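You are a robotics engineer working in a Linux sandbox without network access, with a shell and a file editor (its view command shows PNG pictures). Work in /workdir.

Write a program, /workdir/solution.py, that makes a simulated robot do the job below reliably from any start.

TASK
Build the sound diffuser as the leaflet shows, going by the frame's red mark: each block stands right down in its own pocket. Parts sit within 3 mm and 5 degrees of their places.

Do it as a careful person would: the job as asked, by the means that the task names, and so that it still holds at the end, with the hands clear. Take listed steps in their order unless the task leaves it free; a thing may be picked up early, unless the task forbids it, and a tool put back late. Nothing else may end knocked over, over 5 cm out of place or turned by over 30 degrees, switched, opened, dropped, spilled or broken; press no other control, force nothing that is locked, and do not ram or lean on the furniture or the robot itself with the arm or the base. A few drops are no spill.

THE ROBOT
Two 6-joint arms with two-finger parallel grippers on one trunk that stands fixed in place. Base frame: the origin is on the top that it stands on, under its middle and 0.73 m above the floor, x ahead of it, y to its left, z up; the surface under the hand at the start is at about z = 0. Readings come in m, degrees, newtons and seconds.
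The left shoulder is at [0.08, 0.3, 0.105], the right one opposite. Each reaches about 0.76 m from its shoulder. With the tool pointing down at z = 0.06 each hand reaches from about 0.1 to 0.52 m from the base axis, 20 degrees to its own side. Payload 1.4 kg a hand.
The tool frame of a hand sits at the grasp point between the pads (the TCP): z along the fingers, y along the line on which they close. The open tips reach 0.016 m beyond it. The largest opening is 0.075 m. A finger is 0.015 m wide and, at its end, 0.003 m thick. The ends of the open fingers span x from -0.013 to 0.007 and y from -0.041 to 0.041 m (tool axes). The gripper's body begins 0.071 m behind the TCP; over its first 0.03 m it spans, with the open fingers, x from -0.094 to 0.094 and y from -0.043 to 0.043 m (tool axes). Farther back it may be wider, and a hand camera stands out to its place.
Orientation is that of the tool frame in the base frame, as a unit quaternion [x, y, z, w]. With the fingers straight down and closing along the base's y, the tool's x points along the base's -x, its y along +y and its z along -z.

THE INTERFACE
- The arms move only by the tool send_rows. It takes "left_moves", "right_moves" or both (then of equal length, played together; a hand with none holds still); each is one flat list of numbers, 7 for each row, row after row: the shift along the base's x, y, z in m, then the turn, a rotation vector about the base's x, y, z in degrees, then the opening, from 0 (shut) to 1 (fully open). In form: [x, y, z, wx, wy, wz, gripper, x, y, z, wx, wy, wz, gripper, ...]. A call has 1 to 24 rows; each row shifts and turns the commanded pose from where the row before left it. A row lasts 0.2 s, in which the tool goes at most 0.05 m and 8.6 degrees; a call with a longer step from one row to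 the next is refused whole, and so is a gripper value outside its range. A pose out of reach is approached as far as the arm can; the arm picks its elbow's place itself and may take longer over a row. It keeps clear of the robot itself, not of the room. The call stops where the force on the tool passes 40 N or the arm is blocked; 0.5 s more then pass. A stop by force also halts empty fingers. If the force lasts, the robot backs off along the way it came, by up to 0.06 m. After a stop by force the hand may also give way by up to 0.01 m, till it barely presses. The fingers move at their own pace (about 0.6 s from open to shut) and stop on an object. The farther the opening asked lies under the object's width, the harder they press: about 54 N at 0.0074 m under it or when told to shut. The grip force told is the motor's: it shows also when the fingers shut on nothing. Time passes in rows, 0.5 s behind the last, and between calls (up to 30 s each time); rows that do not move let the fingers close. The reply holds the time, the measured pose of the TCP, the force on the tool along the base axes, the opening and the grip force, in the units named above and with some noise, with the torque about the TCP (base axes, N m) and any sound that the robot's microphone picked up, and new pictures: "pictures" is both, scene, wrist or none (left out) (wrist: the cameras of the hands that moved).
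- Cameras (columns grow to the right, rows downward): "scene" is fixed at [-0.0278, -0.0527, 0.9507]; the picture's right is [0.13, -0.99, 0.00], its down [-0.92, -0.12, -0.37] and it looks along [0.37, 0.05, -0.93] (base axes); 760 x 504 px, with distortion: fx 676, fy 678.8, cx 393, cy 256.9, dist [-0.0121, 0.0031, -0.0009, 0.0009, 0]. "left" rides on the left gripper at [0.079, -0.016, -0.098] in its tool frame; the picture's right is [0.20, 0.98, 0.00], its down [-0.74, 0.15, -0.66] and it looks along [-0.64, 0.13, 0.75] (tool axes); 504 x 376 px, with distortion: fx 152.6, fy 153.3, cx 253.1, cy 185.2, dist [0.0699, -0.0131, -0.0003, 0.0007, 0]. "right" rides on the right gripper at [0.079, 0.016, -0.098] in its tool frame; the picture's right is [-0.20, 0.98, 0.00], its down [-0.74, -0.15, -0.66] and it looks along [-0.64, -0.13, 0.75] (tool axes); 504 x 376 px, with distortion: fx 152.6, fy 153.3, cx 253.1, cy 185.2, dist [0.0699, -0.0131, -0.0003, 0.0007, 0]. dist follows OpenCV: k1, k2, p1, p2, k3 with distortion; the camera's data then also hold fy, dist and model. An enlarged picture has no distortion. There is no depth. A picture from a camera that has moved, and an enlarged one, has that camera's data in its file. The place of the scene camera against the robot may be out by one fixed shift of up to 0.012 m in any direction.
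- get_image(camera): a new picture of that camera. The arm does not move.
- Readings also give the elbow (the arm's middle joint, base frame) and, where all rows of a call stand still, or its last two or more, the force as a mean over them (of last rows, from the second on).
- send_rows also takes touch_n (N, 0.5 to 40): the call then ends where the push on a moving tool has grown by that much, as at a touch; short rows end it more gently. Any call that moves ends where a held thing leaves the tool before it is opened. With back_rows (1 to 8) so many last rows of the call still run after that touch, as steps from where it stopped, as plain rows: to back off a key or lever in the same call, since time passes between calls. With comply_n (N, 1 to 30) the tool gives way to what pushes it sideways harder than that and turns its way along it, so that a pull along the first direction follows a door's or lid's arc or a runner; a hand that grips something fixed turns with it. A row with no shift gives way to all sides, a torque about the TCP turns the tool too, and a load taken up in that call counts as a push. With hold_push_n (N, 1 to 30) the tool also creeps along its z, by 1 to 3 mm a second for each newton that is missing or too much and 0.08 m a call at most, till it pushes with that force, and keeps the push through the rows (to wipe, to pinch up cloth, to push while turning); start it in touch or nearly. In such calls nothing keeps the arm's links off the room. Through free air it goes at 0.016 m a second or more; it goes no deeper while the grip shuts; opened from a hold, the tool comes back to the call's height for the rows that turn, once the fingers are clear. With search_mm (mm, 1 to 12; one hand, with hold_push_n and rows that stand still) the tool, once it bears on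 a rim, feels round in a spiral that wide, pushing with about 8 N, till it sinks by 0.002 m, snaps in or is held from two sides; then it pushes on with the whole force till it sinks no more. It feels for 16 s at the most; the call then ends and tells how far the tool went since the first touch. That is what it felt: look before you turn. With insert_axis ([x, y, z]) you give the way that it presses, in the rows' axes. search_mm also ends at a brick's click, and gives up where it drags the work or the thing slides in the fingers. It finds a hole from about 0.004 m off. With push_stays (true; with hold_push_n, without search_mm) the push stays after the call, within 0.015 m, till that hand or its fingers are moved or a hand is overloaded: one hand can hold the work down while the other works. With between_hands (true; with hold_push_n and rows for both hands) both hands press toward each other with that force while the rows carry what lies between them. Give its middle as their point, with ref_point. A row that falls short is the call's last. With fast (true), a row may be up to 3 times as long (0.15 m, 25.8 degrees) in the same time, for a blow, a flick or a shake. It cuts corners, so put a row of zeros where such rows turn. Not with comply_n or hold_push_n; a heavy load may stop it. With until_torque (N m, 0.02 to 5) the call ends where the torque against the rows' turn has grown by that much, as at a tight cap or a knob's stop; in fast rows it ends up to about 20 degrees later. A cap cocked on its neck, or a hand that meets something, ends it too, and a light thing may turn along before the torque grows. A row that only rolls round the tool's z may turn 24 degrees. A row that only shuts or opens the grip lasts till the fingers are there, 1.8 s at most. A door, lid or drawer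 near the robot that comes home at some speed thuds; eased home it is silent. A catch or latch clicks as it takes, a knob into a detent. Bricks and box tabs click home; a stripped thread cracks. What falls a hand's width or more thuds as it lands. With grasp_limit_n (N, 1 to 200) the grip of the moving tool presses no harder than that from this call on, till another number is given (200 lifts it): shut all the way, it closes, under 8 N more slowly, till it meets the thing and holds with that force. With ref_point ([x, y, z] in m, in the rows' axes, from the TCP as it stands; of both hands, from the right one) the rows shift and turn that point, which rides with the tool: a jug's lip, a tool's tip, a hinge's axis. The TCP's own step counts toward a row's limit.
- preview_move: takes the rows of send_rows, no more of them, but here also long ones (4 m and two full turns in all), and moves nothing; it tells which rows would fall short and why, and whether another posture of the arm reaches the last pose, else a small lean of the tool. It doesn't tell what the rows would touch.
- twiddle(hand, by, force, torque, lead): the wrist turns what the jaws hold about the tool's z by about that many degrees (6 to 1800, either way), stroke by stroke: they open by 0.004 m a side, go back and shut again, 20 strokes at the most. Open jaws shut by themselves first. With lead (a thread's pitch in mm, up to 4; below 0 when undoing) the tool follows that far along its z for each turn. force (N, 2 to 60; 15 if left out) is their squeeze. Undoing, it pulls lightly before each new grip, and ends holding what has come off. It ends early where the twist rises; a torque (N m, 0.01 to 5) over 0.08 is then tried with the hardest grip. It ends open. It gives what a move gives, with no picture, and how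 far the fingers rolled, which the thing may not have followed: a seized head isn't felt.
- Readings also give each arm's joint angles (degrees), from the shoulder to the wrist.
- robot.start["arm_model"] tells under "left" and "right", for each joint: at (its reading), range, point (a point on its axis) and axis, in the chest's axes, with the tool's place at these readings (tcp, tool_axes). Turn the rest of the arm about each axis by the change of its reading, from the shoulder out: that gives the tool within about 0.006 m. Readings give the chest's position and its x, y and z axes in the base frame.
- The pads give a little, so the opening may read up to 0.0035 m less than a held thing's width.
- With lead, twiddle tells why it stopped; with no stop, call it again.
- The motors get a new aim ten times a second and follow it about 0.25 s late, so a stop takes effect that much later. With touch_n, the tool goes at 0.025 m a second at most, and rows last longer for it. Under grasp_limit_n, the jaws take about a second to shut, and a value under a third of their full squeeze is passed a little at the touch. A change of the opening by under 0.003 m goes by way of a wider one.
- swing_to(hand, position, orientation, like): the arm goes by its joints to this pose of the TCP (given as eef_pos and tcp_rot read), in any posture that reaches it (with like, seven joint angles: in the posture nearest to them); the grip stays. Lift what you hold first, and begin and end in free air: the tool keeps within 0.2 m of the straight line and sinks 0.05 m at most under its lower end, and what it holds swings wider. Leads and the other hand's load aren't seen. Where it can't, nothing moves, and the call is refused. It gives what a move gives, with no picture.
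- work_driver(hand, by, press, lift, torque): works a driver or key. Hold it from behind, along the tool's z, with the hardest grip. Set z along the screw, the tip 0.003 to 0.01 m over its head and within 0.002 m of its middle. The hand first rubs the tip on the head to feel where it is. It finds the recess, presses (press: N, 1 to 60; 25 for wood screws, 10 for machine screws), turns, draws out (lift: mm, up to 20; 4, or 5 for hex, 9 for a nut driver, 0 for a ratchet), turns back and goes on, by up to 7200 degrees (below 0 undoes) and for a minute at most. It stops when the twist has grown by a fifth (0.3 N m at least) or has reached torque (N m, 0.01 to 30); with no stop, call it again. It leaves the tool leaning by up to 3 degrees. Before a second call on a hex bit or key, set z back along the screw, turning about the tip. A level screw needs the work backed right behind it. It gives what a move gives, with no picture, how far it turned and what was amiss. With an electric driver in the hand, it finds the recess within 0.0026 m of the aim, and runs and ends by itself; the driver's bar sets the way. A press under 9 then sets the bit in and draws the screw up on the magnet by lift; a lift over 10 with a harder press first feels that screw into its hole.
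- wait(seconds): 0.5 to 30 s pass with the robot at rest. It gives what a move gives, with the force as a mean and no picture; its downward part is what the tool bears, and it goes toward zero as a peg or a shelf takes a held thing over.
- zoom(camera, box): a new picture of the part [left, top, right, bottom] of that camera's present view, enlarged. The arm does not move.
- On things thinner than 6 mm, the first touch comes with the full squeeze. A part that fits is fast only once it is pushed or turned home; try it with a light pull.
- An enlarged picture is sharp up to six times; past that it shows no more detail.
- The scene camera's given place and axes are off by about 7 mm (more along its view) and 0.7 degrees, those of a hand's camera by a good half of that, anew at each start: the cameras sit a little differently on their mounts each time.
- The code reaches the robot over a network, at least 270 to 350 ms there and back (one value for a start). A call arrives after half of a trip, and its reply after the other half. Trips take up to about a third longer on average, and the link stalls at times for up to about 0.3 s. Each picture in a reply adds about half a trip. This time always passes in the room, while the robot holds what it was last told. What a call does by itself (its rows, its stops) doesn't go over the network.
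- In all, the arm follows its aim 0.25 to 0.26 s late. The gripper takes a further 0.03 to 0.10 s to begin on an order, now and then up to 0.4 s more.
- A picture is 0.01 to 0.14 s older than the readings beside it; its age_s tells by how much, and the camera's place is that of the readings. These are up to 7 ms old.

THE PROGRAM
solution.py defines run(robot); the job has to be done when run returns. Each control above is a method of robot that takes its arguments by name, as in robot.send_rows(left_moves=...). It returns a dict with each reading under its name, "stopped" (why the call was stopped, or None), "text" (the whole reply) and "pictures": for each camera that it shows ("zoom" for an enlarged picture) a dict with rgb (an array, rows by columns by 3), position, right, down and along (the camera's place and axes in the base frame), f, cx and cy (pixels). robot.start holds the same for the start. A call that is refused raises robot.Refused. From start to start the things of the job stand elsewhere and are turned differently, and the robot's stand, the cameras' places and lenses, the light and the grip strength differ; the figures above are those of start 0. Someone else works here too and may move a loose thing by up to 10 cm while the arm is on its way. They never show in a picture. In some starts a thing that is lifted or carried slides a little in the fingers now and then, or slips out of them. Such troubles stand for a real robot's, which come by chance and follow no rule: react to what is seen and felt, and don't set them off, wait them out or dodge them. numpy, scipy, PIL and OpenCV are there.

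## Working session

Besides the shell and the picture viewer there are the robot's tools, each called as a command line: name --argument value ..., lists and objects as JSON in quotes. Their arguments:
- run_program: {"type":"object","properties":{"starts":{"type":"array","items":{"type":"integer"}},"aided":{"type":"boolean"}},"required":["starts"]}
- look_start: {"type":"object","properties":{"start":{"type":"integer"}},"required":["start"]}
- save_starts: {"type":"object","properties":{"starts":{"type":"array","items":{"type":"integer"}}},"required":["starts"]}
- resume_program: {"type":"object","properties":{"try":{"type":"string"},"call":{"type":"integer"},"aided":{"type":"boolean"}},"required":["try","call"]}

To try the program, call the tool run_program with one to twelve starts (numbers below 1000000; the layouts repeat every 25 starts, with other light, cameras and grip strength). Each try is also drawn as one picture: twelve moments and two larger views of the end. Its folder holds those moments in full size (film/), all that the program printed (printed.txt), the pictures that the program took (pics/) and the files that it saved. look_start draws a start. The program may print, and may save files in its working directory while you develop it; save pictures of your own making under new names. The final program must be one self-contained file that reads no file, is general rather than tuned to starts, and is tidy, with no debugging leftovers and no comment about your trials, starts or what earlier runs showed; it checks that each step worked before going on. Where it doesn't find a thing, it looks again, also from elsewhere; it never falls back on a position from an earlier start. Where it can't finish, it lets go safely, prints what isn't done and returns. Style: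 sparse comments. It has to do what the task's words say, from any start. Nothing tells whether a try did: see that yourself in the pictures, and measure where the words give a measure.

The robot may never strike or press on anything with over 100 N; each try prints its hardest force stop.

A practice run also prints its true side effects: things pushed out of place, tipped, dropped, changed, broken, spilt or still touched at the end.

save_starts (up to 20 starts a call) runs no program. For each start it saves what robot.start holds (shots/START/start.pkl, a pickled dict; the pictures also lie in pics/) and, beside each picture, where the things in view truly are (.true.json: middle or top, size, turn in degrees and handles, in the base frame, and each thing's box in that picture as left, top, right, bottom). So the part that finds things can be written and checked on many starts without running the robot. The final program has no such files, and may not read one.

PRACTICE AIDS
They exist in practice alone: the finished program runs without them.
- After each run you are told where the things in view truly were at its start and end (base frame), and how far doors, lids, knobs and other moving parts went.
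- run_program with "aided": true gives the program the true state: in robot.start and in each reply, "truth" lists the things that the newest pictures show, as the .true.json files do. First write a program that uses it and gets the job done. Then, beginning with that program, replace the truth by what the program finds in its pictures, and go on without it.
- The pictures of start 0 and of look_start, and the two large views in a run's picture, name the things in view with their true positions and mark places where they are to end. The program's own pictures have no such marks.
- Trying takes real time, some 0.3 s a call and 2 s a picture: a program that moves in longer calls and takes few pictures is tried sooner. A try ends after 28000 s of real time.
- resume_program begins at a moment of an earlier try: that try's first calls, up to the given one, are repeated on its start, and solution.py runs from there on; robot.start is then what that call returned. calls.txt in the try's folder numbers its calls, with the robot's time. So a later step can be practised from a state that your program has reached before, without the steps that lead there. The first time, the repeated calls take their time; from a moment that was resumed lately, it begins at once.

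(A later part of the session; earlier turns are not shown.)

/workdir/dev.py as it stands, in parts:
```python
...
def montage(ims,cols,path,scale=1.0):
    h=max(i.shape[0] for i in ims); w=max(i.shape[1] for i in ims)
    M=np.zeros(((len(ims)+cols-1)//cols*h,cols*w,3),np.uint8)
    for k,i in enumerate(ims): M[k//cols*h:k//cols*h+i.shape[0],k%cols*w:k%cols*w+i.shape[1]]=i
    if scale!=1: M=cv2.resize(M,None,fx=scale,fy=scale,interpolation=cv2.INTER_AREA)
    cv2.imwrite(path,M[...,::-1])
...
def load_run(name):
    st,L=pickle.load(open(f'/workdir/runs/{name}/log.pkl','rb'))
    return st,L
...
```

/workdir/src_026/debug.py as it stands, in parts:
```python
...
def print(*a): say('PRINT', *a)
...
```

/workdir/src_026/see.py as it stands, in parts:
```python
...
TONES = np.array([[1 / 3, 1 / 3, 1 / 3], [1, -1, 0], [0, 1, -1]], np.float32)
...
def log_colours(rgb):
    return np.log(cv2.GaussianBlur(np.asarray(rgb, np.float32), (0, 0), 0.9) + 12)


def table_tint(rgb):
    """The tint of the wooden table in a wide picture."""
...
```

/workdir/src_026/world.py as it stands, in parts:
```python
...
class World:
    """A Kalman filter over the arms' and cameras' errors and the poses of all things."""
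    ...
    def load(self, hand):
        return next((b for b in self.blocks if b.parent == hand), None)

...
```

```bash
cd /workdir && cut -c1-170 runs/027_start31012/log.txt | head -60; ls runs/027_start31012/pics | head -40; cat src/see.py
```

```text
      see fingers False 0.74/0.26 [0.0, 0.0, -0.0] [-0.0, 0.0, 0.0]
  #1 t3 l 10   tcp [295.0, 362.0, 270.0] miss [0.2, -0.7, 0.2] F [0.7, 0.3, 0.4] gap 0.075 
      see fingers False 0.86/0.16 [0.0, 0.0, -0.0] [0.0, -0.0, -0.0]
  #2 t6 r 10   tcp [295.0, -363.0, 270.0] miss [-0.6, 0.2, 0.2] F [0.1, 0.2, -0.7] gap 0.075 
FIND FRAME ()
  #4 t10 r 12   tcp [271.0, -102.0, 234.0] miss [0.3, -1.2, -0.3] F [0.0, -0.2, 1.2] gap 0.075 
  #5 look r f 291 drift [0.8, 1.0, 0.2]
  #6 t13 r 7   tcp [215.0, 11.0, 320.0] miss [-1.7, -0.4, -0.3] F [1.0, 0.6, 0.0] gap 0.075 
  #7 look r f 356 drift [0.7, 1.0, -0.2]
  #9 t20 r 29   tcp [257.0, -105.0, 220.0] miss [0.4, -0.7, 0.8] F [1.0, 0.5, -0.2] gap 0.075 
  #10 look r f 345 drift [1.6, -0.8, -0.6]
  #12 t30 r 38   tcp [275.0, -352.0, 268.0] miss [-2.4, 0.2, -0.5] F [1.0, 0.0, 0.5] gap 0.075 
  #13 look r f 352 drift [1.8, 0.8, 0.5]
  #14 t35 l 19   tcp [347.0, 301.0, 249.0] miss [-0.4, 1.3, 0.8] F [0.4, 0.3, 0.2] gap 0.075 
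  #15 look l f 282 drift [-0.3, 0.5, -0.1]
  #16 t40 l 19   tcp [296.0, 363.0, 269.0] miss [1.0, -0.3, -1.3] F [-0.9, -0.5, -0.7] gap 0.075 
  #17 t42 r 7   tcp [406.0, -277.0, 298.0] miss [0.1, 0.7, 1.1] F [-0.2, 0.9, -1.0] gap 0.075 
  #18 look r f 302 drift [1.3, 0.8, 0.3]
  #19 t46 r 16   tcp [295.0, -364.0, 270.0] miss [-0.2, -0.9, -0.3] F [-0.3, -1.0, 0.0] gap 0.075 
  #21 t53 l 26   tcp [350.0, 100.0, 232.0] miss [-0.7, 0.5, 1.5] F [0.5, -0.2, 0.7] gap 0.075 
  #22 look l f 308 drift [0.1, 1.0, -0.1]
  #23 t56 l 7   tcp [269.0, 27.0, 363.0] miss [1.1, -2.6, -1.5] F [0.5, -1.1, 0.7] gap 0.075 
  #24 look l f 429 drift [-0.2, 1.1, -0.7]
      see frame False 0.45/0.12 [-0.0, -0.0, -0.0] [0.0, 0.0, -0.0]
!! Trouble in find_frame the frame is not found
PRINT the frame is not found
FIND FRAME ()
  #27 t65 l 28   tcp [130.0, -65.0, 239.0] miss [0.2, 0.4, 1.9] F [0.0, 0.1, -0.6] gap 0.075 
  #28 look l f 447 drift [-0.3, -0.1, -0.4]
  #29 t69 l 13   tcp [492.0, 23.0, 280.0] miss [-1.1, 1.5, 1.4] F [2.5, -0.9, 1.6] gap 0.075 
  #30 look l f 339 drift [-1.1, -0.4, -0.7]
  #31 t72 l 9   tcp [240.0, 1.0, 290.0] miss [3.6, -3.1, 0.8] F [0.2, -0.5, 1.0] gap 0.075 
  #32 look l f 376 drift [-0.5, 0.4, -0.1]
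  #33 t75 l 13   tcp [295.0, 365.0, 268.0] miss [-0.0, 1.4, -2.5] F [-0.3, -0.1, 0.5] gap 0.075 
  #34 t81 r 23   tcp [286.0, -452.0, 213.0] miss [-0.4, -0.2, 0.6] F [0.8, 0.4, 0.4] gap 0.075 
  #35 look r f 306 drift [2.3, 0.0, 0.3]
  #36 t86 r 23   tcp [293.0, -362.0, 267.0] miss [-2.1, 0.4, -2.8] F [0.1, -0.2, -0.3] gap 0.075 
  #37 t90 l 15   tcp [249.0, 291.0, 242.0] miss [-0.1, 1.1, 1.0] F [-0.7, 0.2, -0.9] gap 0.075 
  #38 look l f 331 drift [0.3, -0.0, -0.0]
  #39 t94 l 15   tcp [293.0, 362.0, 270.0] miss [-2.2, -1.2, -0.3] F [-0.7, -0.2, -0.7] gap 0.075 
  #41 t102 r 29   tcp [206.0, -126.0, 229.0] miss [-0.9, -0.7, 1.3] F [0.4, -0.2, -0.5] gap 0.075 
  #42 look r f 307 drift [2.0, -0.1, 0.5]
  #44 t109 r 29   tcp [293.0, -363.0, 269.0] miss [-1.9, 0.1, -0.9] F [0.8, 0.2, 2.2] gap 0.075 
  #45 t114 l 20   tcp [309.0, 298.0, 353.0] miss [1.2, 1.3, -0.5] F [0.1, -0.3, -0.8] gap 0.075 
  #46 look l f 438 drift [-0.2, -0.3, -0.0]
  #48 t122 l 27   tcp [208.0, 35.0, 247.0] miss [0.4, 0.1, 1.1] F [-0.8, 0.0, -0.5] gap 0.075 
  #49 look l f 316 drift [-0.1, 1.0, -0.1]
!! Trouble in find_frame the frame is not found
PRINT the frame is not found
FIND FRAME ()
  #51 t126 l 12   tcp [318.0, 68.0, 291.0] miss [-1.5, -1.8, -0.3] F [-0.7, -0.1, -0.2] gap 0.075 
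  #52 look l f 365 drift [0.5, 0.6, -0.1]
  #54 t137 l 44   tcp [125.0, 65.0, 395.0] miss [0.6, -0.2, -0.1] F [0.7, -0.3, -1.1] gap 0.075 
  #55 look l f 454 drift [0.4, 1.2, -0.8]
  #57 t149 l 49   tcp [361.0, 50.0, 284.0] miss [-0.8, -0.9, 0.2] F [0.5, -2.1, 1.6] gap 0.075 
  #58 look l f 301 drift [0.2, 0.2, -0.0]
  #59 t153 l 14   tcp [297.0, 362.0, 272.0] miss [1.5, -1.2, 2.2] F [1.0, 1.0, 0.5] gap 0.075 
  #60 t158 r 19   tcp [381.0, -366.0, 258.0] miss [-0.5, 0.6, 0.6] F [0.5, 0.3, 0.2] gap 0.075 
  #61 look r f 379 drift [1.8, 0.6, 0.4]
  #62 t162 r 19   tcp [295.0, -364.0, 269.0] miss [-0.2, -0.9, -1.1] F [0.4, -0.6, 0.7] gap 0.075 
000_left.json
000_left.png
000_right.json
000_right.png
000_scene.json
000_scene.png
004_scene.json
004_scene.png
006_zoom.json
006_zoom.png
009_zoom.json
009_zoom.png
013_zoom.json
013_zoom.png
017_zoom.json
017_zoom.png
020_zoom.json
020_zoom.png
024_zoom.json
024_zoom.png
029_zoom.json
029_zoom.png
031_zoom.json
031_zoom.png
032_scene.json
032_scene.png
036_zoom.json
036_zoom.png
039_zoom.json
039_zoom.png
041_zoom.json
041_zoom.png
046_zoom.json
046_zoom.png
050_zoom.json
050_zoom.png
056_zoom.json
056_zoom.png
062_zoom.json
062_zoom.png


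# ---------------------------------------------------------------- pictures

TURNS = 8
# Log colours as brightness, red against green and green against blue; and weighted for finding edges.
TONES = np.array([[1 / 3, 1 / 3, 1 / 3], [1, -1, 0], [0, 1, -1]], np.float32)
EDGE_MIX = np.array([[0.33, 0.45, 0.22], [1.2, -1.2, 0], [0, 0.7, -0.7]], np.float32)
# Each material's tones against the table's, lit and shaded, with their spread.
MATERIALS = {CREAM: [((0.3, -0.06, -0.04), (0.25, 0.04, 0.06)), ((-0.35, 0.02, 0.06), (0.35, 0.05, 0.08))],
             TEAL: [((-0.26, -0.7, -0.3), (0.3, 0.12, 0.08)), ((-0.8, -0.6, -0.22), (0.4, 0.15, 0.08))],
             ORANGE: [((-0.2, 0.35, 0.3), (0.3, 0.06, 0.11)), ((-0.66, 0.4, 0.47), (0.4, 0.06, 0.12)),
                      ((-1.35, 0.31, 0.18), (0.25, 0.055, 0.12))],
             BROWN: [((-0.55, 0.1, -0.08), (0.3, 0.04, 0.08)), ((-1.0, 0.17, 0.04), (0.35, 0.045, 0.1))],
             BLACK: [((-0.5, -0.12, -0.25), (0.3, 0.05, 0.07)), ((-1.1, -0.07, -0.18), (0.3, 0.06, 0.08))],
             RED: [((-0.23, 0.79, -0.22), (0.3, 0.15, 0.1))],
             PAPER: [((0.4, -0.13, -0.23), (0.25, 0.04, 0.05))],
             TABLE: [((-0.05, 0, 0), (0.3, 0.03, 0.05))]}


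def spread(degrees, mm):
    return np.r_[np.broadcast_to(degrees, 3) * RAD, np.broadcast_to(mm, 3) / 1000]


FIT_FLOOR = np.diag(spread(0.08, 0.12) ** 2)


def camera_pose(pic):
    axes = np.c_[pic["right"], pic["down"], pic["along"]]
    return pose(Rotation.from_matrix(axes).as_matrix(), pic["position"])


def log_colours(rgb):
    return np.log(cv2.GaussianBlur(np.asarray(rgb, np.float32), (0, 0), 0.9) + 12)


def table_tint(rgb):
    """The tint of the wooden table in a wide picture."""
    tones = log_colours(rgb).reshape(-1, 3) @ TONES[1:].T
    tint = np.array([0.22, 0.37])
    for width in (0.15, 0.08, 0.06):
        wood = (np.abs(tones - tint) < [0.8 * width, width]).all(1)
        if wood.any():
            tint = np.median(tones[wood], 0)
    return tint


def home_in(score, starts, step, tolerance, rounds=7):
    """A random search for the best nudges, ever narrower and stricter."""
    xs = starts
    for k in range(rounds):
        best = xs[np.argsort(-score(xs, tolerance * 0.7 ** k))[:8]]
        xs = np.r_[best, np.repeat(best, 16, 0) + RANDOM.normal(size=(16 * len(best), 6)) * step * 0.7 ** k]
    return best[0]


class Picture:
    """An undistorted picture; T is the camera's pose as far as it is known."""

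    def __init__(self, pic, camera, tint, reading=None, tool=None, gap=None):
        self.camera, self.reading = camera, reading
        self.told = self.T = camera_pose(pic)
        self.f, self.centre = pic["f"], np.array([pic["cx"], pic["cy"]])
        rgb = np.asarray(pic["rgb"], np.uint8)
        self.size = np.array(rgb.shape[1::-1])
        usable = np.ones(rgb.shape[:2], np.uint8)
        if pic.get("dist") is not None:
            lens = np.array([[self.f, 0, pic["cx"]], [0, pic.get("fy", self.f), pic["cy"]], [0, 0, 1]])
            ideal = lens.copy()
            ideal[1, 1] = self.f
            maps = cv2.initUndistortRectifyMap(lens, np.array(pic["dist"], float), None, ideal,
                                               rgb.shape[1::-1], cv2.CV_32FC1)
            rgb = cv2.remap(rgb, *maps, cv2.INTER_CUBIC, borderMode=cv2.BORDER_REPLICATE)
            usable = cv2.remap(usable, *maps, cv2.INTER_NEAREST)
        self.rgb = rgb
        self.inside = cv2.erode(usable, np.ones((5, 5), np.uint8), borderValue=0) > 0
        self.usable = self.inside if tool is None else self.inside & ~self.hand_mask(self.T @ tool, gap)
        self.linear = cv2.GaussianBlur((rgb.astype(np.float32) / 255) ** 2.2, (0, 0), 0.7)
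        self.log = log_colours(rgb)
        self.colours = self.colour_maps(tint)
        self.edge_maps = {}

    def hand_mask(self, tool, gap):
        mask = np.zeros(self.size[::-1], np.uint8)
        parts = [finger_corners(gap, s)[k:k + 8] for s in (1, -1) for k in range(0, 4 * len(FINGER) - 4, 4)]
        parts.append(CORNERS * [0.052, 0.064, 0.02] + [-0.046, 0, -0.085])
        parts.append(CORNERS * [0.03, 0.03, 0.03] + [-0.044, 0, -0.12])
        for part in parts:
            px = self.project(apply(tool, part))[0]
            cv2.fillConvexPoly(mask, cv2.convexHull(np.clip(px, -5e3, 5e3).astype(np.int32)), 1)
        return cv2.distanceTransform(1 - mask, cv2.DIST_L2, 3) < 0.02 * self.f

    def colour_maps(self, tint):
        """How much each pixel looks like each material, from 0 to 1, at half the size."""
        tones = self.log[::2, ::2] @ TONES.T - np.r_[0, tint].astype(np.float32)
        wood = (np.abs(tones[..., 1:]) < [0.035, 0.06]).all(2)
        tones[..., 0] -= np.median(tones[wood, 0]) if wood.mean() > 0.04 else np.percentile(tones[..., 0], 90) - 0.2
        # Where red or green is clipped, a bright material's tones may be this much higher than they look.
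        clipped = (self.rgb[::2, ::2, [0, 0, 1]] > 248) * np.float32([0, 0.16, 0.22])

        def off(mean, sigma):
            d = tones - np.float32(mean)
            d = np.maximum(d, np.minimum(d + clipped, 0)) if mean[0] > -0.3 else d
            return ((d / np.float32(sigma)) ** 2).sum(2)

        maps = np.zeros((TABLE + 1,) + wood.shape, np.float32)
        for material, kinds in MATERIALS.items():
            maps[material] = 1 / (1 + (np.min([off(*kind) for kind in kinds], 0) / 7) ** 2)
        return maps

    def project(self, pts):
        """Pixels and depths of points of the base frame."""
        c = (pts - self.T[:3, 3]) @ self.T[:3, :3]
        depth = np.maximum(c[..., 2], 1e-3)
        return c[..., :2] * (self.f / depth[..., None]) + self.centre, depth

    def cells(self, px):
        px = np.clip(px + 0.5, 0, self.size - 1).astype(np.int32)
        return px[..., 1], px[..., 0]

    def colour_at(self, pts, colour, held=False):
        """How much the points look like the colour, and whether they are in view."""
        rows, cols = self.cells(self.project(pts)[0])
        return self.colours[colour, rows // 2, cols // 2], (self.inside if held else self.usable)[rows, cols]

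    def flow(self, px, depth, direction):
        """How a point's pixel moves when the point goes along the direction."""
        d = direction @ self.T[:3, :3]
        return (self.f * d[..., :2] - (px - self.centre) * d[..., 2:]) / depth[..., None]

    def edges(self, level):
        """Edge strength from 0 to 255 for each direction, widened by about 2 ** level pixels."""
        if level not in self.edge_maps:
            maps = self.edges(0) if level else self.sharp_edges()
            width = 2 ** level + 1 if level else 3
            maps = [cv2.dilate(m, np.ones((width, width), np.uint8)) for m in maps]
            if level:
                maps = [cv2.GaussianBlur(m, (0, 0), 0.3 * width) for m in maps]
            self.edge_maps[level] = np.array(maps)
        return self.edge_maps[level]

    def sharp_edges(self):
        mix = cv2.transform(self.log, EDGE_MIX)
        gx, gy = cv2.Sobel(mix, -1, 1, 0) / 8, cv2.Sobel(mix, -1, 0, 1) / 8
        xx, yy, xy = (cv2.GaussianBlur(m.sum(2), (0, 0), 0.7) for m in (gx * gx, gy * gy, gx * gy))
        span = np.hypot(xx - yy, 2 * xy) + 1e-9
        size = np.sqrt(span)
        ridge = size / cv2.dilate(size, np.ones((3, 3), np.uint8))
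        strength = np.clip((size - cv2.blur(size, (9, 9)) / 2) / 0.02 - 0.3, 0, 1) * ridge ** 2
        angles = np.arange(TURNS) * 2 * math.pi / TURNS
        agree = [((yy - xx) * math.cos(a) - 2 * xy * math.sin(a)) / span for a in angles]
        return [(255 * strength * np.clip(3 * a - 1.6, 0, 1)).astype(np.uint8) for a in agree]

    def unhidden(self, pts, solids):
        clear = np.ones(len(pts), bool)
        for boxes, T in solids:
            clear[clear] = ~hidden_by(boxes, T, self.T[:3, 3], pts[clear])
        return clear

    def match(self, shape, poses, tolerance, clear=True, held=False):
        """For many poses at once: how well edges and colours bear each out, and how much of it shows."""
        R, p, n = poses[:, :3, :3].transpose(0, 2, 1), poses[:, None, :3, 3], len(shape.at)
        clear = np.broadcast_to(clear, len(shape.points))
        eye = (self.T[:3, 3] - p) @ poses[:, :3, :3]
        front1, front2 = ((eye @ m.T)[:, 0] > (m * shape.at).sum(1) for m in (shape.n1, shape.n2))
        px, depth = self.project(shape.at @ R + p)
        cells = self.cells(px)
        tangent = self.flow(px, depth, shape.along @ R)
        turn = np.rint(np.arctan2(tangent[..., 1], tangent[..., 0]) * TURNS / math.pi).astype(int) % TURNS
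        weight = ((front1 ^ front2) + 0.4 * (front1 & front2 & shape.crease)) * shape.share
        weight *= np.sqrt(np.abs(tangent).sum(2) * depth / self.f).clip(0, 1)
        seen = weight * (self.inside if held else self.usable)[cells] * clear[:n]
        scale = self.f * (seen / depth).sum() / (seen.sum() + 1e-9)
        level = int(np.clip(round(math.log2(tolerance * scale + 1e-9)), 0, 5))
        edge = (self.edges(level)[(turn,) + cells] * seen).sum(1) / 255 / (seen.sum(1) + 1e-9)
        like, in_view = self.colour_at(shape.face_at @ R + p, shape.face_colour, held)
        facing = (eye @ shape.face_normal.T)[:, 0] - (shape.face_normal * shape.face_at).sum(1)
        faces = np.clip(facing / np.linalg.norm(eye, axis=2), 0, 1) * in_view * clear[n:]
        colour = (like * faces).sum(1) / (faces.sum(1) + 1e-3)
        return edge * colour, seen.sum(1) / (weight.sum(1) + 1e-9)

    def judge(self, kind, T, solids, held=False):
        shape = FINE[kind]
        score, shown = self.match(shape, T[None], 0.0012, self.unhidden(apply(T, shape.points), solids), held)
        return score[0], shown[0]

    def fit(self, kind, T, doubt, solids, held=False):
        """How well the edges agree, the nudge of T that fits best within the doubt, and what they tell of it."""
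        shape, prior, starts = COARSE[kind], np.linalg.inv(doubt), [np.zeros(6)]
        sigma = np.sqrt(np.diag(doubt))
        loose = max(sigma[3:].max(), sigma[:3].max() * shape.radius)
        if loose * self.f / np.linalg.norm(T[:3, 3] - self.T[:3, 3]) > 1.2:
            clear = self.unhidden(apply(T, shape.points), solids)

            def score(xs, tolerance):
                good, shown = self.match(shape, nudge_all(T, xs), tolerance, clear, held)
                return good * np.minimum(1, 0.5 + 2 * shown) - 0.003 * (xs @ prior * xs).sum(1)

            for _ in range(3 if held else 1):
                xs = RANDOM.multivariate_normal(starts[0], 1.7 * doubt, int(np.clip(loose * 1e5, 200, 3000)))
                starts.append(home_in(score, xs, np.minimum(0.6 * sigma, spread(2.5, 7)), min(loose, 0.01)))
        return max((self.settle(kind, T, x, prior, solids, held) for x in starts), key=lambda fit: fit[0])

    def settle(self, kind, T, x, prior, solids, held):
        for reach in (8, 6) * held + (4, 3, 2, 1.5, 1.5):
            S = nudged(T, x)
            rows, offset, found, due, line = self.measure(kind, S, solids + [(FINE[kind].boxes, S)], reach, held)
            due = due / np.maximum(1, np.bincount(line, due * found)[line] / 3)
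            w = found * due / (1 + (offset / (0.4 * reach)) ** 2) ** 1.5 / 0.4 ** 2
            H = rows.T * w @ rows
            H, g = np.split(np.linalg.solve(np.eye(6) + H @ FIT_FLOOR, np.c_[H, rows.T @ (w * offset)]), [6], 1)
            pull = g[:, 0] + H @ x
            x = np.linalg.solve(prior + H, pull)
        due = due / np.maximum(1, np.bincount(line, due)[line] / 3)
        agreement = (found * due) @ np.exp(-offset ** 2) / (due.sum() + 1)
        return agreement - 0.003 * x @ prior @ x, x, H, pull

    def measure(self, kind, T, solids, reach, held):
        """Finds the edges near where they are expected: how they move with a nudge, and how far off they are."""
        shape = FINE[kind]
        eye = apply(inv(T), self.T[:3, 3]) - shape.at
        eye /= np.linalg.norm(eye, axis=1)[:, None]
        f1, f2 = (eye * shape.n1).sum(1), (eye * shape.n2).sum(1)
        outline = (f1 * f2 < 0) & (np.maximum(f1, f2) > 0.03)
        crease = (np.minimum(f1, f2) > 0.12) & shape.crease
        # A rounded edge shows where the line of sight grazes it; a crease shows at its middle.
        a, b = (np.where(outline, np.abs(f), 1)[:, None] for f in (f2, f1))
        inset = shape.n1 + shape.n2 - (a * shape.n1 + b * shape.n2) / (np.hypot(a, b) + 1e-9)
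        pts = apply(T, shape.at - ROUNDING * shape.crease[:, None] * inset)
        px, depth = self.project(pts)
        i = np.flatnonzero((outline | crease) & (self.inside if held else self.usable)[self.cells(px)] & (depth > 0.02))
        i = i[self.unhidden(apply(T, shape.at[i]), solids)]
        if len(i) < 4:
            return np.zeros((0, 6)), *np.zeros((3, 0)), np.zeros(0, int)
        pts, px, depth = pts[i], px[i], depth[i]
        tangent = self.flow(px, depth, shape.along[i] @ T[:3, :3].T)
        length = np.linalg.norm(tangent, axis=1)
        tangent /= length[:, None] + 1e-9
        normal = tangent[:, ::-1] * [1, -1]
        outward = self.flow(px, depth, (shape.n1[i] + shape.n2[i]) @ T[:3, :3].T)
        normal *= np.where((outward * normal).sum(1) < 0, -1, 1)[:, None]

        steps = np.arange(-2 * math.ceil(reach) - 14, 2 * math.ceil(reach) + 15) / 2
        line = px[:, None] + normal[:, None] * steps[:, None]

        def profile(image):
            return sum(cv2.remap(image, (line + k * tangent[:, None]).astype(np.float32), None, cv2.INTER_LINEAR,
                                 borderMode=cv2.BORDER_REPLICATE) for k in (-1.5, 0, 1.5)) / 3

        logs, linear = profile(self.log), profile(self.linear)
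        change = (logs[:, 2:] - logs[:, :-2]) @ EDGE_MIX.T
        size = np.linalg.norm(change, axis=2)
        colour = shape.colour[i]
        size[(colour == STRIP)[:, None] & (change[..., 0] > 0)] = 0
        size[(colour == BLACK)[:, None] & (change[..., 0] < 0)] = 0
        peak = np.zeros_like(size)
        peak[:, 1:-1] = size[:, 1:-1] * (size[:, 1:-1] >= np.maximum(size[:, :-2], size[:, 2:]))
        peak[:, np.abs(steps[1:-1]) > reach + 0.5] = 0
        merit = peak / (peak + 0.08) * np.exp(-0.5 * (steps[1:-1] / (0.7 * reach)) ** 2)
        k = np.clip(merit.argmax(1), 4, size.shape[1] - 5)
        rows = np.arange(len(i))[:, None]
        strength = peak[rows[:, 0], k]

        # The edge lies where the light, not its logarithm, changes fastest.
        near = k[:, None] + np.arange(-4, 5)
        slope = (linear[:, 2:] - linear[:, :-2])[rows, near]
        scale = linear[rows, near + 1].mean(1, keepdims=True) + 0.004
        slope = (slope * slope[:, 4:5] / scale ** 2).sum(2)
        j = slope[:, 1:-1].argmax(1)[:, None] + 1
        before, top, after = slope[rows, j + [-1, 0, 1]].T
        offset = steps[1:-1][near[rows, j][:, 0]] + 0.25 * np.clip(
            (before - after) / np.minimum(before - 2 * top + after, -1e-12), -1, 1)

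        width = ROUNDING * self.f / depth
        mass = size ** 2 * (np.abs(steps[1:-1] - offset[:, None]) < (1.5 + width)[:, None]) + 1e-12
        offset = np.where(outline[i], offset, mass @ steps[1:-1] / mass.sum(1))

        due = np.where(outline[i], 1, 0.6 / (1 + (width / 1.5) ** 2))
        due *= np.minimum(1, length * 0.004 / 3) * np.where(self.usable[self.cells(px)] | (kind == FINGERS), 1, 0.25)
        pull = np.c_[normal * self.f, -(normal * (px - self.centre)).sum(1)] / depth[:, None] @ self.T[:3, :3].T
        found = np.clip(strength / 0.04 - 0.4, 0, 1)
        return np.c_[np.cross(pts - T[:3, 3], pull), pull], offset, found, due, shape.line[i]
```

View /workdir/runs/027_start31012/film.png

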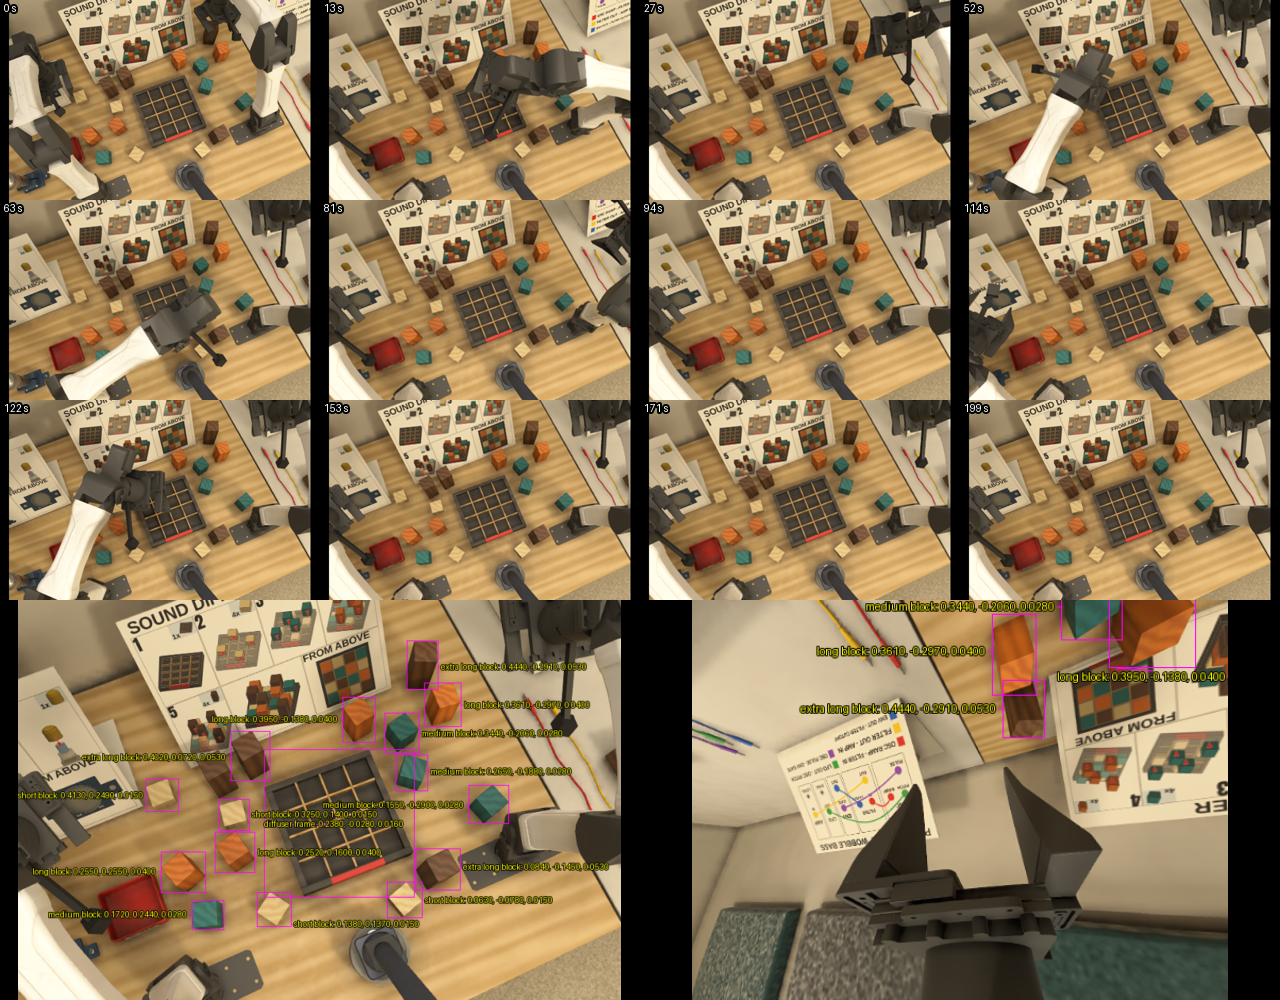

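```bash
cd /workdir && cat > t82.py <<'E'
exec(open('dev.py').read())
st,L=load_run('027_start31012')
w=World(st); print(w.tint)
ims=[]
for cam in ('scene','left','right'):
    rgb=st['pictures'][cam]['rgb']; ims.append(cv2.resize(np.asarray(rgb),(504,376)))
    tones=log_colours(rgb).reshape(-1,3)@TONES[1:].T
    H,_,_=np.histogram2d(tones[:,1],tones[:,0],bins=(94,126),range=((-.1,.84),(-.2,1.06)))
    im=cv2.applyColorMap(cv2.resize((255*np.sqrt(H/H.max())).astype('u1'),None,fx=4,fy=4,interpolation=0),cv2.COLORMAP_VIRIDIS)[...,::-1].copy()
    t=w.tint[cam]; cv2.circle(im,(int((t[0]+.2)*400),int((t[1]+.1)*400)),5,(255,0,0),1); cv2.circle(im,(int((.22+.2)*400),int((.37+.1)*400)),5,(255,255,255),1); ims.append(im)
montage(ims[::2]+ims[1::2],3,'m.png',.85)
import os
rows=[]
for f in sorted(glob.glob('shots/*/start.pkl')):
    s=pickle.load(open(f,'rb')); rows.append([int(f.split('/')[1])]+[v for c in('scene','left','right') for v in table_tint(s['pictures'][c]['rgb'])])
rows=np.array(rows); print(len(rows)); print(rows[:,1:].mean(0),rows[:,1:].std(0),rows[:,1:].min(0),rows[:,1:].max(0))
E
python3 t82.py; ls shots | wc -l; ls runs | wc -l; df -h /workdir | tail -1
```

```text
{'scene': array([0.232, 0.434], dtype=float32), 'right': array([0.116, 0.237], dtype=float32), 'left': array([0.114, 0.234], dtype=float32)}
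33
[0.202 0.349 0.225 0.379 0.211 0.369] [0.034 0.056 0.027 0.032 0.026 0.034] [0.124 0.202 0.179 0.295 0.156 0.273] [0.277 0.433 0.305 0.431 0.251 0.427]
33
150
/dev/vda        252G   11G   71G  13% /
```

View /workdir/m.png

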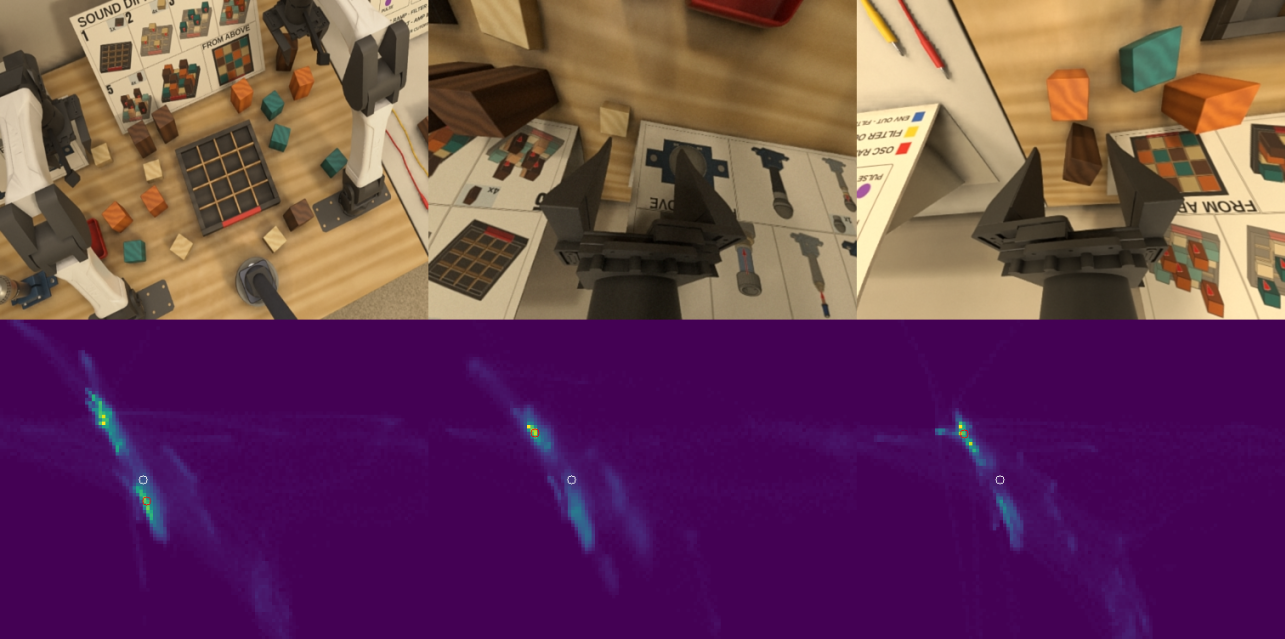

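save_starts --starts '[500000,500001,500002,500003,500004,500005,500006,500007,500008,500009,500010,500011,500012,500013,500014,500015,500016,500017,500018,500019]'

```text
shots/500000: start.pkl, pics/000_scene.true.json, pics/000_right.true.json, pics/000_left.true.json
shots/500001: start.pkl, pics/000_scene.true.json, pics/000_right.true.json, pics/000_left.true.json
shots/500002: start.pkl, pics/000_scene.true.json, pics/000_right.true.json, pics/000_left.true.json
shots/500003: start.pkl, pics/000_scene.true.json, pics/000_right.true.json, pics/000_left.true.json
shots/500004: start.pkl, pics/000_scene.true.json, pics/000_right.true.json, pics/000_left.true.json
shots/500005: start.pkl, pics/000_scene.true.json, pics/000_right.true.json, pics/000_left.true.json
shots/500006: start.pkl, pics/000_scene.true.json, pics/000_right.true.json, pics/000_left.true.json
shots/500007: start.pkl, pics/000_scene.true.json, pics/000_right.true.json, pics/000_left.true.json
shots/500008: start.pkl, pics/000_scene.true.json, pics/000_right.true.json, pics/000_left.true.json
shots/500009: start.pkl, pics/000_scene.true.json, pics/000_right.true.json, pics/000_left.true.json
shots/500010: start.pkl, pics/000_scene.true.json, pics/000_right.true.json, pics/000_left.true.json
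shots/500011: start.pkl, pics/000_scene.true.json, pics/000_right.true.json, pics/000_left.true.json
shots/500012: start.pkl, pics/000_scene.true.json, pics/000_right.true.json, pics/000_left.true.json
shots/500013: start.pkl, pics/000_scene.true.json, pics/000_right.true.json, pics/000_left.true.json
shots/500014: start.pkl, pics/000_scene.true.json, pics/000_right.true.json, pics/000_left.true.json
shots/500015: start.pkl, pics/000_scene.true.json, pics/000_right.true.json, pics/000_left.true.json
shots/500016: start.pkl, pics/000_scene.true.json, pics/000_right.true.json, pics/000_left.true.json
shots/500017: start.pkl, pics/000_scene.true.json, pics/000_right.true.json, pics/000_left.true.json
shots/500018: start.pkl, pics/000_scene.true.json, pics/000_right.true.json, pics/000_left.true.json
shots/500019: start.pkl, pics/000_scene.true.json, pics/000_right.true.json, pics/000_left.true.json
```

save_starts --starts '[500020,500021,500022,500023,500024,500025,500026,500027,500028,500029,500030,500031,500032,500033,500034,500035,500036,500037,500038,500039]'

```text
shots/500020: start.pkl, pics/000_scene.true.json, pics/000_right.true.json, pics/000_left.true.json
shots/500021: start.pkl, pics/000_scene.true.json, pics/000_right.true.json, pics/000_left.true.json
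shots/500022: start.pkl, pics/000_scene.true.json, pics/000_right.true.json, pics/000_left.true.json
shots/500023: start.pkl, pics/000_scene.true.json, pics/000_right.true.json, pics/000_left.true.json
shots/500024: start.pkl, pics/000_scene.true.json, pics/000_right.true.json, pics/000_left.true.json
shots/500025: start.pkl, pics/000_scene.true.json, pics/000_right.true.json, pics/000_left.true.json
shots/500026: start.pkl, pics/000_scene.true.json, pics/000_right.true.json, pics/000_left.true.json
shots/500027: start.pkl, pics/000_scene.true.json, pics/000_right.true.json, pics/000_left.true.json
shots/500028: start.pkl, pics/000_scene.true.json, pics/000_right.true.json, pics/000_left.true.json
shots/500029: start.pkl, pics/000_scene.true.json, pics/000_right.true.json, pics/000_left.true.json
shots/500030: start.pkl, pics/000_scene.true.json, pics/000_right.true.json, pics/000_left.true.json
shots/500031: start.pkl, pics/000_scene.true.json, pics/000_right.true.json, pics/000_left.true.json
shots/500032: start.pkl, pics/000_scene.true.json, pics/000_right.true.json, pics/000_left.true.json
shots/500033: start.pkl, pics/000_scene.true.json, pics/000_right.true.json, pics/000_left.true.json
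shots/500034: start.pkl, pics/000_scene.true.json, pics/000_right.true.json, pics/000_left.true.json
shots/500035: start.pkl, pics/000_scene.true.json, pics/000_right.true.json, pics/000_left.true.json
shots/500036: start.pkl, pics/000_scene.true.json, pics/000_right.true.json, pics/000_left.true.json
shots/500037: start.pkl, pics/000_scene.true.json, pics/000_right.true.json, pics/000_left.true.json
shots/500038: start.pkl, pics/000_scene.true.json, pics/000_right.true.json, pics/000_left.true.json
shots/500039: start.pkl, pics/000_scene.true.json, pics/000_right.true.json, pics/000_left.true.json
```

```bash
cd /workdir && grep -E "^(PRINT|PICK|PLACE|SLID|DETOUR|SEARCH|FORGET|FIND|FOUND|!!|SEATED|   detour)" runs/027_start28014/log.txt | cut -c1-150 | tail -90
```

```text
SEARCH [0.41431527 0.08900009 0.1166705 ]
FOUND 15 faint [] leaflets [[527.0, -19.0], [465.0, 501.0]]
FOUND 15 faint [[515.0, 164.0, 43.0]] leaflets [[527.0, -19.0], [465.0, 501.0]]
FOUND 16 faint [] leaflets [[527.0, -19.0], [465.0, 501.0]]
DETOUR [('b2', [546.0, 249.0, 14.0])]
   detour b2
PICK left b2 [546.0, 249.0, 14.0] lean 29 q [-11.0, 31.0, 94.0, 14.0, -22.0, -5.0] cost 0.4 cpu 94
SLIDE to [470.0, 218.0, 14.0]
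FORGET b2 [470.0, 219.0, 14.0]
SEARCH [0.46997225 0.21944486 0.01449586]
FOUND 16 faint [] leaflets [[527.0, -19.0], [465.0, 501.0]]
SLID True [476.0, 219.0, 15.0]
PICK left b2 [476.0, 219.0, 15.0] lean 20 q [-8.0, 35.0, 79.0, 65.0, 22.0, 88.0] cost 1.8 cpu 95
PLACE (3, 2) q [-54.0, 19.0, 99.0, 45.0, 13.0, 32.0] cost 2.5
SEATED b2 True [0.2, 0.0, -0.1] [0.1, 0.0]
PICK left b6 [191.0, -85.0, 28.0] lean 10 q [-70.0, 30.0, 82.0, 64.0, -7.0, -67.0] cost 0.0 cpu 98
PLACE (2, 2) q [-50.0, 33.0, 74.0, 67.0, -5.0, -51.0] cost 0
SEATED b6 True [-0.4, -0.1, -0.2] [0.1, 0.0]
PICK left b4 [195.0, 199.0, 28.0] lean 10 q [-35.0, -23.0, 139.0, 55.0, -2.0, -22.0] cost 0.0 cpu 101
PLACE (1, 1) q [-41.0, 31.0, 76.0, 65.0, -4.0, -42.0] cost 0
PRINT medium block: it has slid in the fingers
PLACE (1, 1) q [-41.0, 30.0, 74.0, 67.0, -6.0, -42.0] cost 0
SEATED b4 True [-0.3, 0.1, -0.1] [-0.0, 0.1]
PICK left b7 [260.0, -165.0, 28.0] lean 20 q [-66.0, 45.0, 59.0, 57.0, 8.0, 17.0] cost 0.2 cpu 105
PLACE (3, 0) q [-51.0, 4.0, 112.0, 51.0, -13.0, -51.0] cost 0
!! Trouble in travel stopped in row 11 (left hand): the held thing left the tool; the commanded pose is now the measured one
PRINT medium block: stopped in row 11 (left hand): the held thing left the tool; the commanded pose is now the measured one
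FORGET b7 [273.0, -108.0, 137.0]
SEARCH [ 0.27304498 -0.10767077  0.13685442]
FOUND 15 faint [[356.0, -181.0, 84.0]] leaflets [[527.0, -19.0], [465.0, 501.0]]
FOUND 15 faint [[319.0, -60.0, 104.0]] leaflets [[527.0, -19.0], [465.0, 501.0]]
FOUND 15 faint [] leaflets [[527.0, -19.0], [465.0, 501.0]]
FOUND 15 faint [] leaflets [[527.0, -19.0], [465.0, 501.0]]
FOUND 15 faint [] leaflets [[527.0, -19.0], [465.0, 501.0]]
FOUND 15 faint [] leaflets [[527.0, -19.0], [465.0, 501.0]]
FOUND 15 faint [] leaflets [[527.0, -19.0], [465.0, 501.0]]
SEARCH [ 0.27304498 -0.10767077  0.13685442]
FOUND 15 faint [] leaflets [[527.0, -19.0], [465.0, 501.0]]
FOUND 15 faint [[308.0, -44.0, 99.0]] leaflets [[527.0, -19.0], [465.0, 501.0]]
FOUND 15 faint [] leaflets [[527.0, -19.0], [465.0, 501.0]]
FOUND 15 faint [[365.0, -1.0, 99.0]] leaflets [[527.0, -19.0], [465.0, 501.0]]
FOUND 15 faint [] leaflets [[527.0, -19.0], [465.0, 501.0]]
FOUND 15 faint [] leaflets [[527.0, -19.0], [465.0, 501.0]]
FOUND 15 faint [] leaflets [[527.0, -19.0], [465.0, 501.0]]
SEARCH [ 0.27304498 -0.10767077  0.13685442]
FOUND 15 faint [] leaflets [[527.0, -19.0], [465.0, 501.0]]
FOUND 15 faint [] leaflets [[527.0, -19.0], [465.0, 501.0]]
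FOUND 15 faint [[353.0, 7.0, 107.0]] leaflets [[527.0, -19.0], [465.0, 501.0]]
FOUND 15 faint [] leaflets [[527.0, -19.0], [465.0, 501.0]]
FOUND 16 faint [] leaflets [[527.0, -19.0], [465.0, 501.0]]
PICK right b7 [353.0, 10.0, 100.0] lean 10 q [46.0, 10.0, 97.0, 44.0, 9.0, 47.0] cost 0.0 cpu 153
FORGET b7 [353.0, 10.0, 100.0]
!! Trouble in pick a block is not where it was
PRINT medium block: a block is not where it was
SEARCH [0.35302768 0.00969619 0.1002414 ]
FOUND 15 faint [] leaflets [[527.0, -19.0], [465.0, 501.0]]
FOUND 15 faint [] leaflets [[527.0, -19.0], [465.0, 501.0]]
FOUND 15 faint [] leaflets [[527.0, -19.0], [465.0, 501.0]]
FOUND 15 faint [] leaflets [[527.0, -19.0], [465.0, 501.0]]
FOUND 15 faint [] leaflets [[527.0, -19.0], [465.0, 501.0]]
FOUND 15 faint [] leaflets [[527.0, -19.0], [465.0, 501.0]]
FOUND 15 faint [] leaflets [[527.0, -19.0], [465.0, 501.0]]
SEARCH [0.35302768 0.00969619 0.1002414 ]
FOUND 15 faint [] leaflets [[527.0, -19.0], [465.0, 501.0]]
FOUND 15 faint [] leaflets [[527.0, -19.0], [465.0, 501.0]]
FOUND 15 faint [] leaflets [[527.0, -19.0], [465.0, 501.0]]
FOUND 15 faint [] leaflets [[527.0, -19.0], [465.0, 501.0]]
FOUND 15 faint [] leaflets [[527.0, -19.0], [465.0, 501.0]]
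FOUND 15 faint [] leaflets [[527.0, -19.0], [465.0, 501.0]]
FOUND 15 faint [] leaflets [[527.0, -19.0], [465.0, 501.0]]
SEARCH [0.35302768 0.00969619 0.1002414 ]
FOUND 15 faint [[357.0, 15.0, 99.0]] leaflets [[527.0, -19.0], [465.0, 501.0]]
FOUND 15 faint [] leaflets [[527.0, -19.0], [465.0, 501.0]]
FOUND 15 faint [] leaflets [[527.0, -19.0], [465.0, 501.0]]
FOUND 15 faint [] leaflets [[527.0, -19.0], [465.0, 501.0]]
FOUND 15 faint [] leaflets [[527.0, -19.0], [465.0, 501.0]]
FOUND 15 faint [] leaflets [[527.0, -19.0], [465.0, 501.0]]
FOUND 15 faint [] leaflets [[527.0, -19.0], [465.0, 501.0]]
SEARCH [0.35302768 0.00969619 0.1002414 ]
FOUND 15 faint [] leaflets [[527.0, -19.0], [465.0, 501.0]]
FOUND 15 faint [] leaflets [[527.0, -19.0], [465.0, 501.0]]
FOUND 15 faint [] leaflets [[527.0, -19.0], [465.0, 501.0]]
FOUND 15 faint [] leaflets [[527.0, -19.0], [465.0, 501.0]]
FOUND 15 faint [] leaflets [[527.0, -19.0], [465.0, 501.0]]
FOUND 15 faint [] leaflets [[527.0, -19.0], [465.0, 501.0]]
FOUND 15 faint [] leaflets [[527.0, -19.0], [465.0, 501.0]]
PICK right b5 [369.0, -170.0, 27.0] lean 10 q [22.0, 15.0, 104.0, 53.0, 1.0, 12.0] cost 0.0 cpu 242
PLACE (0, 3) q [32.0, 35.0, 70.0, 67.0, 4.0, 31.0] cost 0
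SEATED b5 True [0.0, 0.0, -0.1] [0.0, -0.1]
PRINT Blocks that are not in their pockets: medium, long, long, long, long, extra long, extra long, extra long, extra long
```

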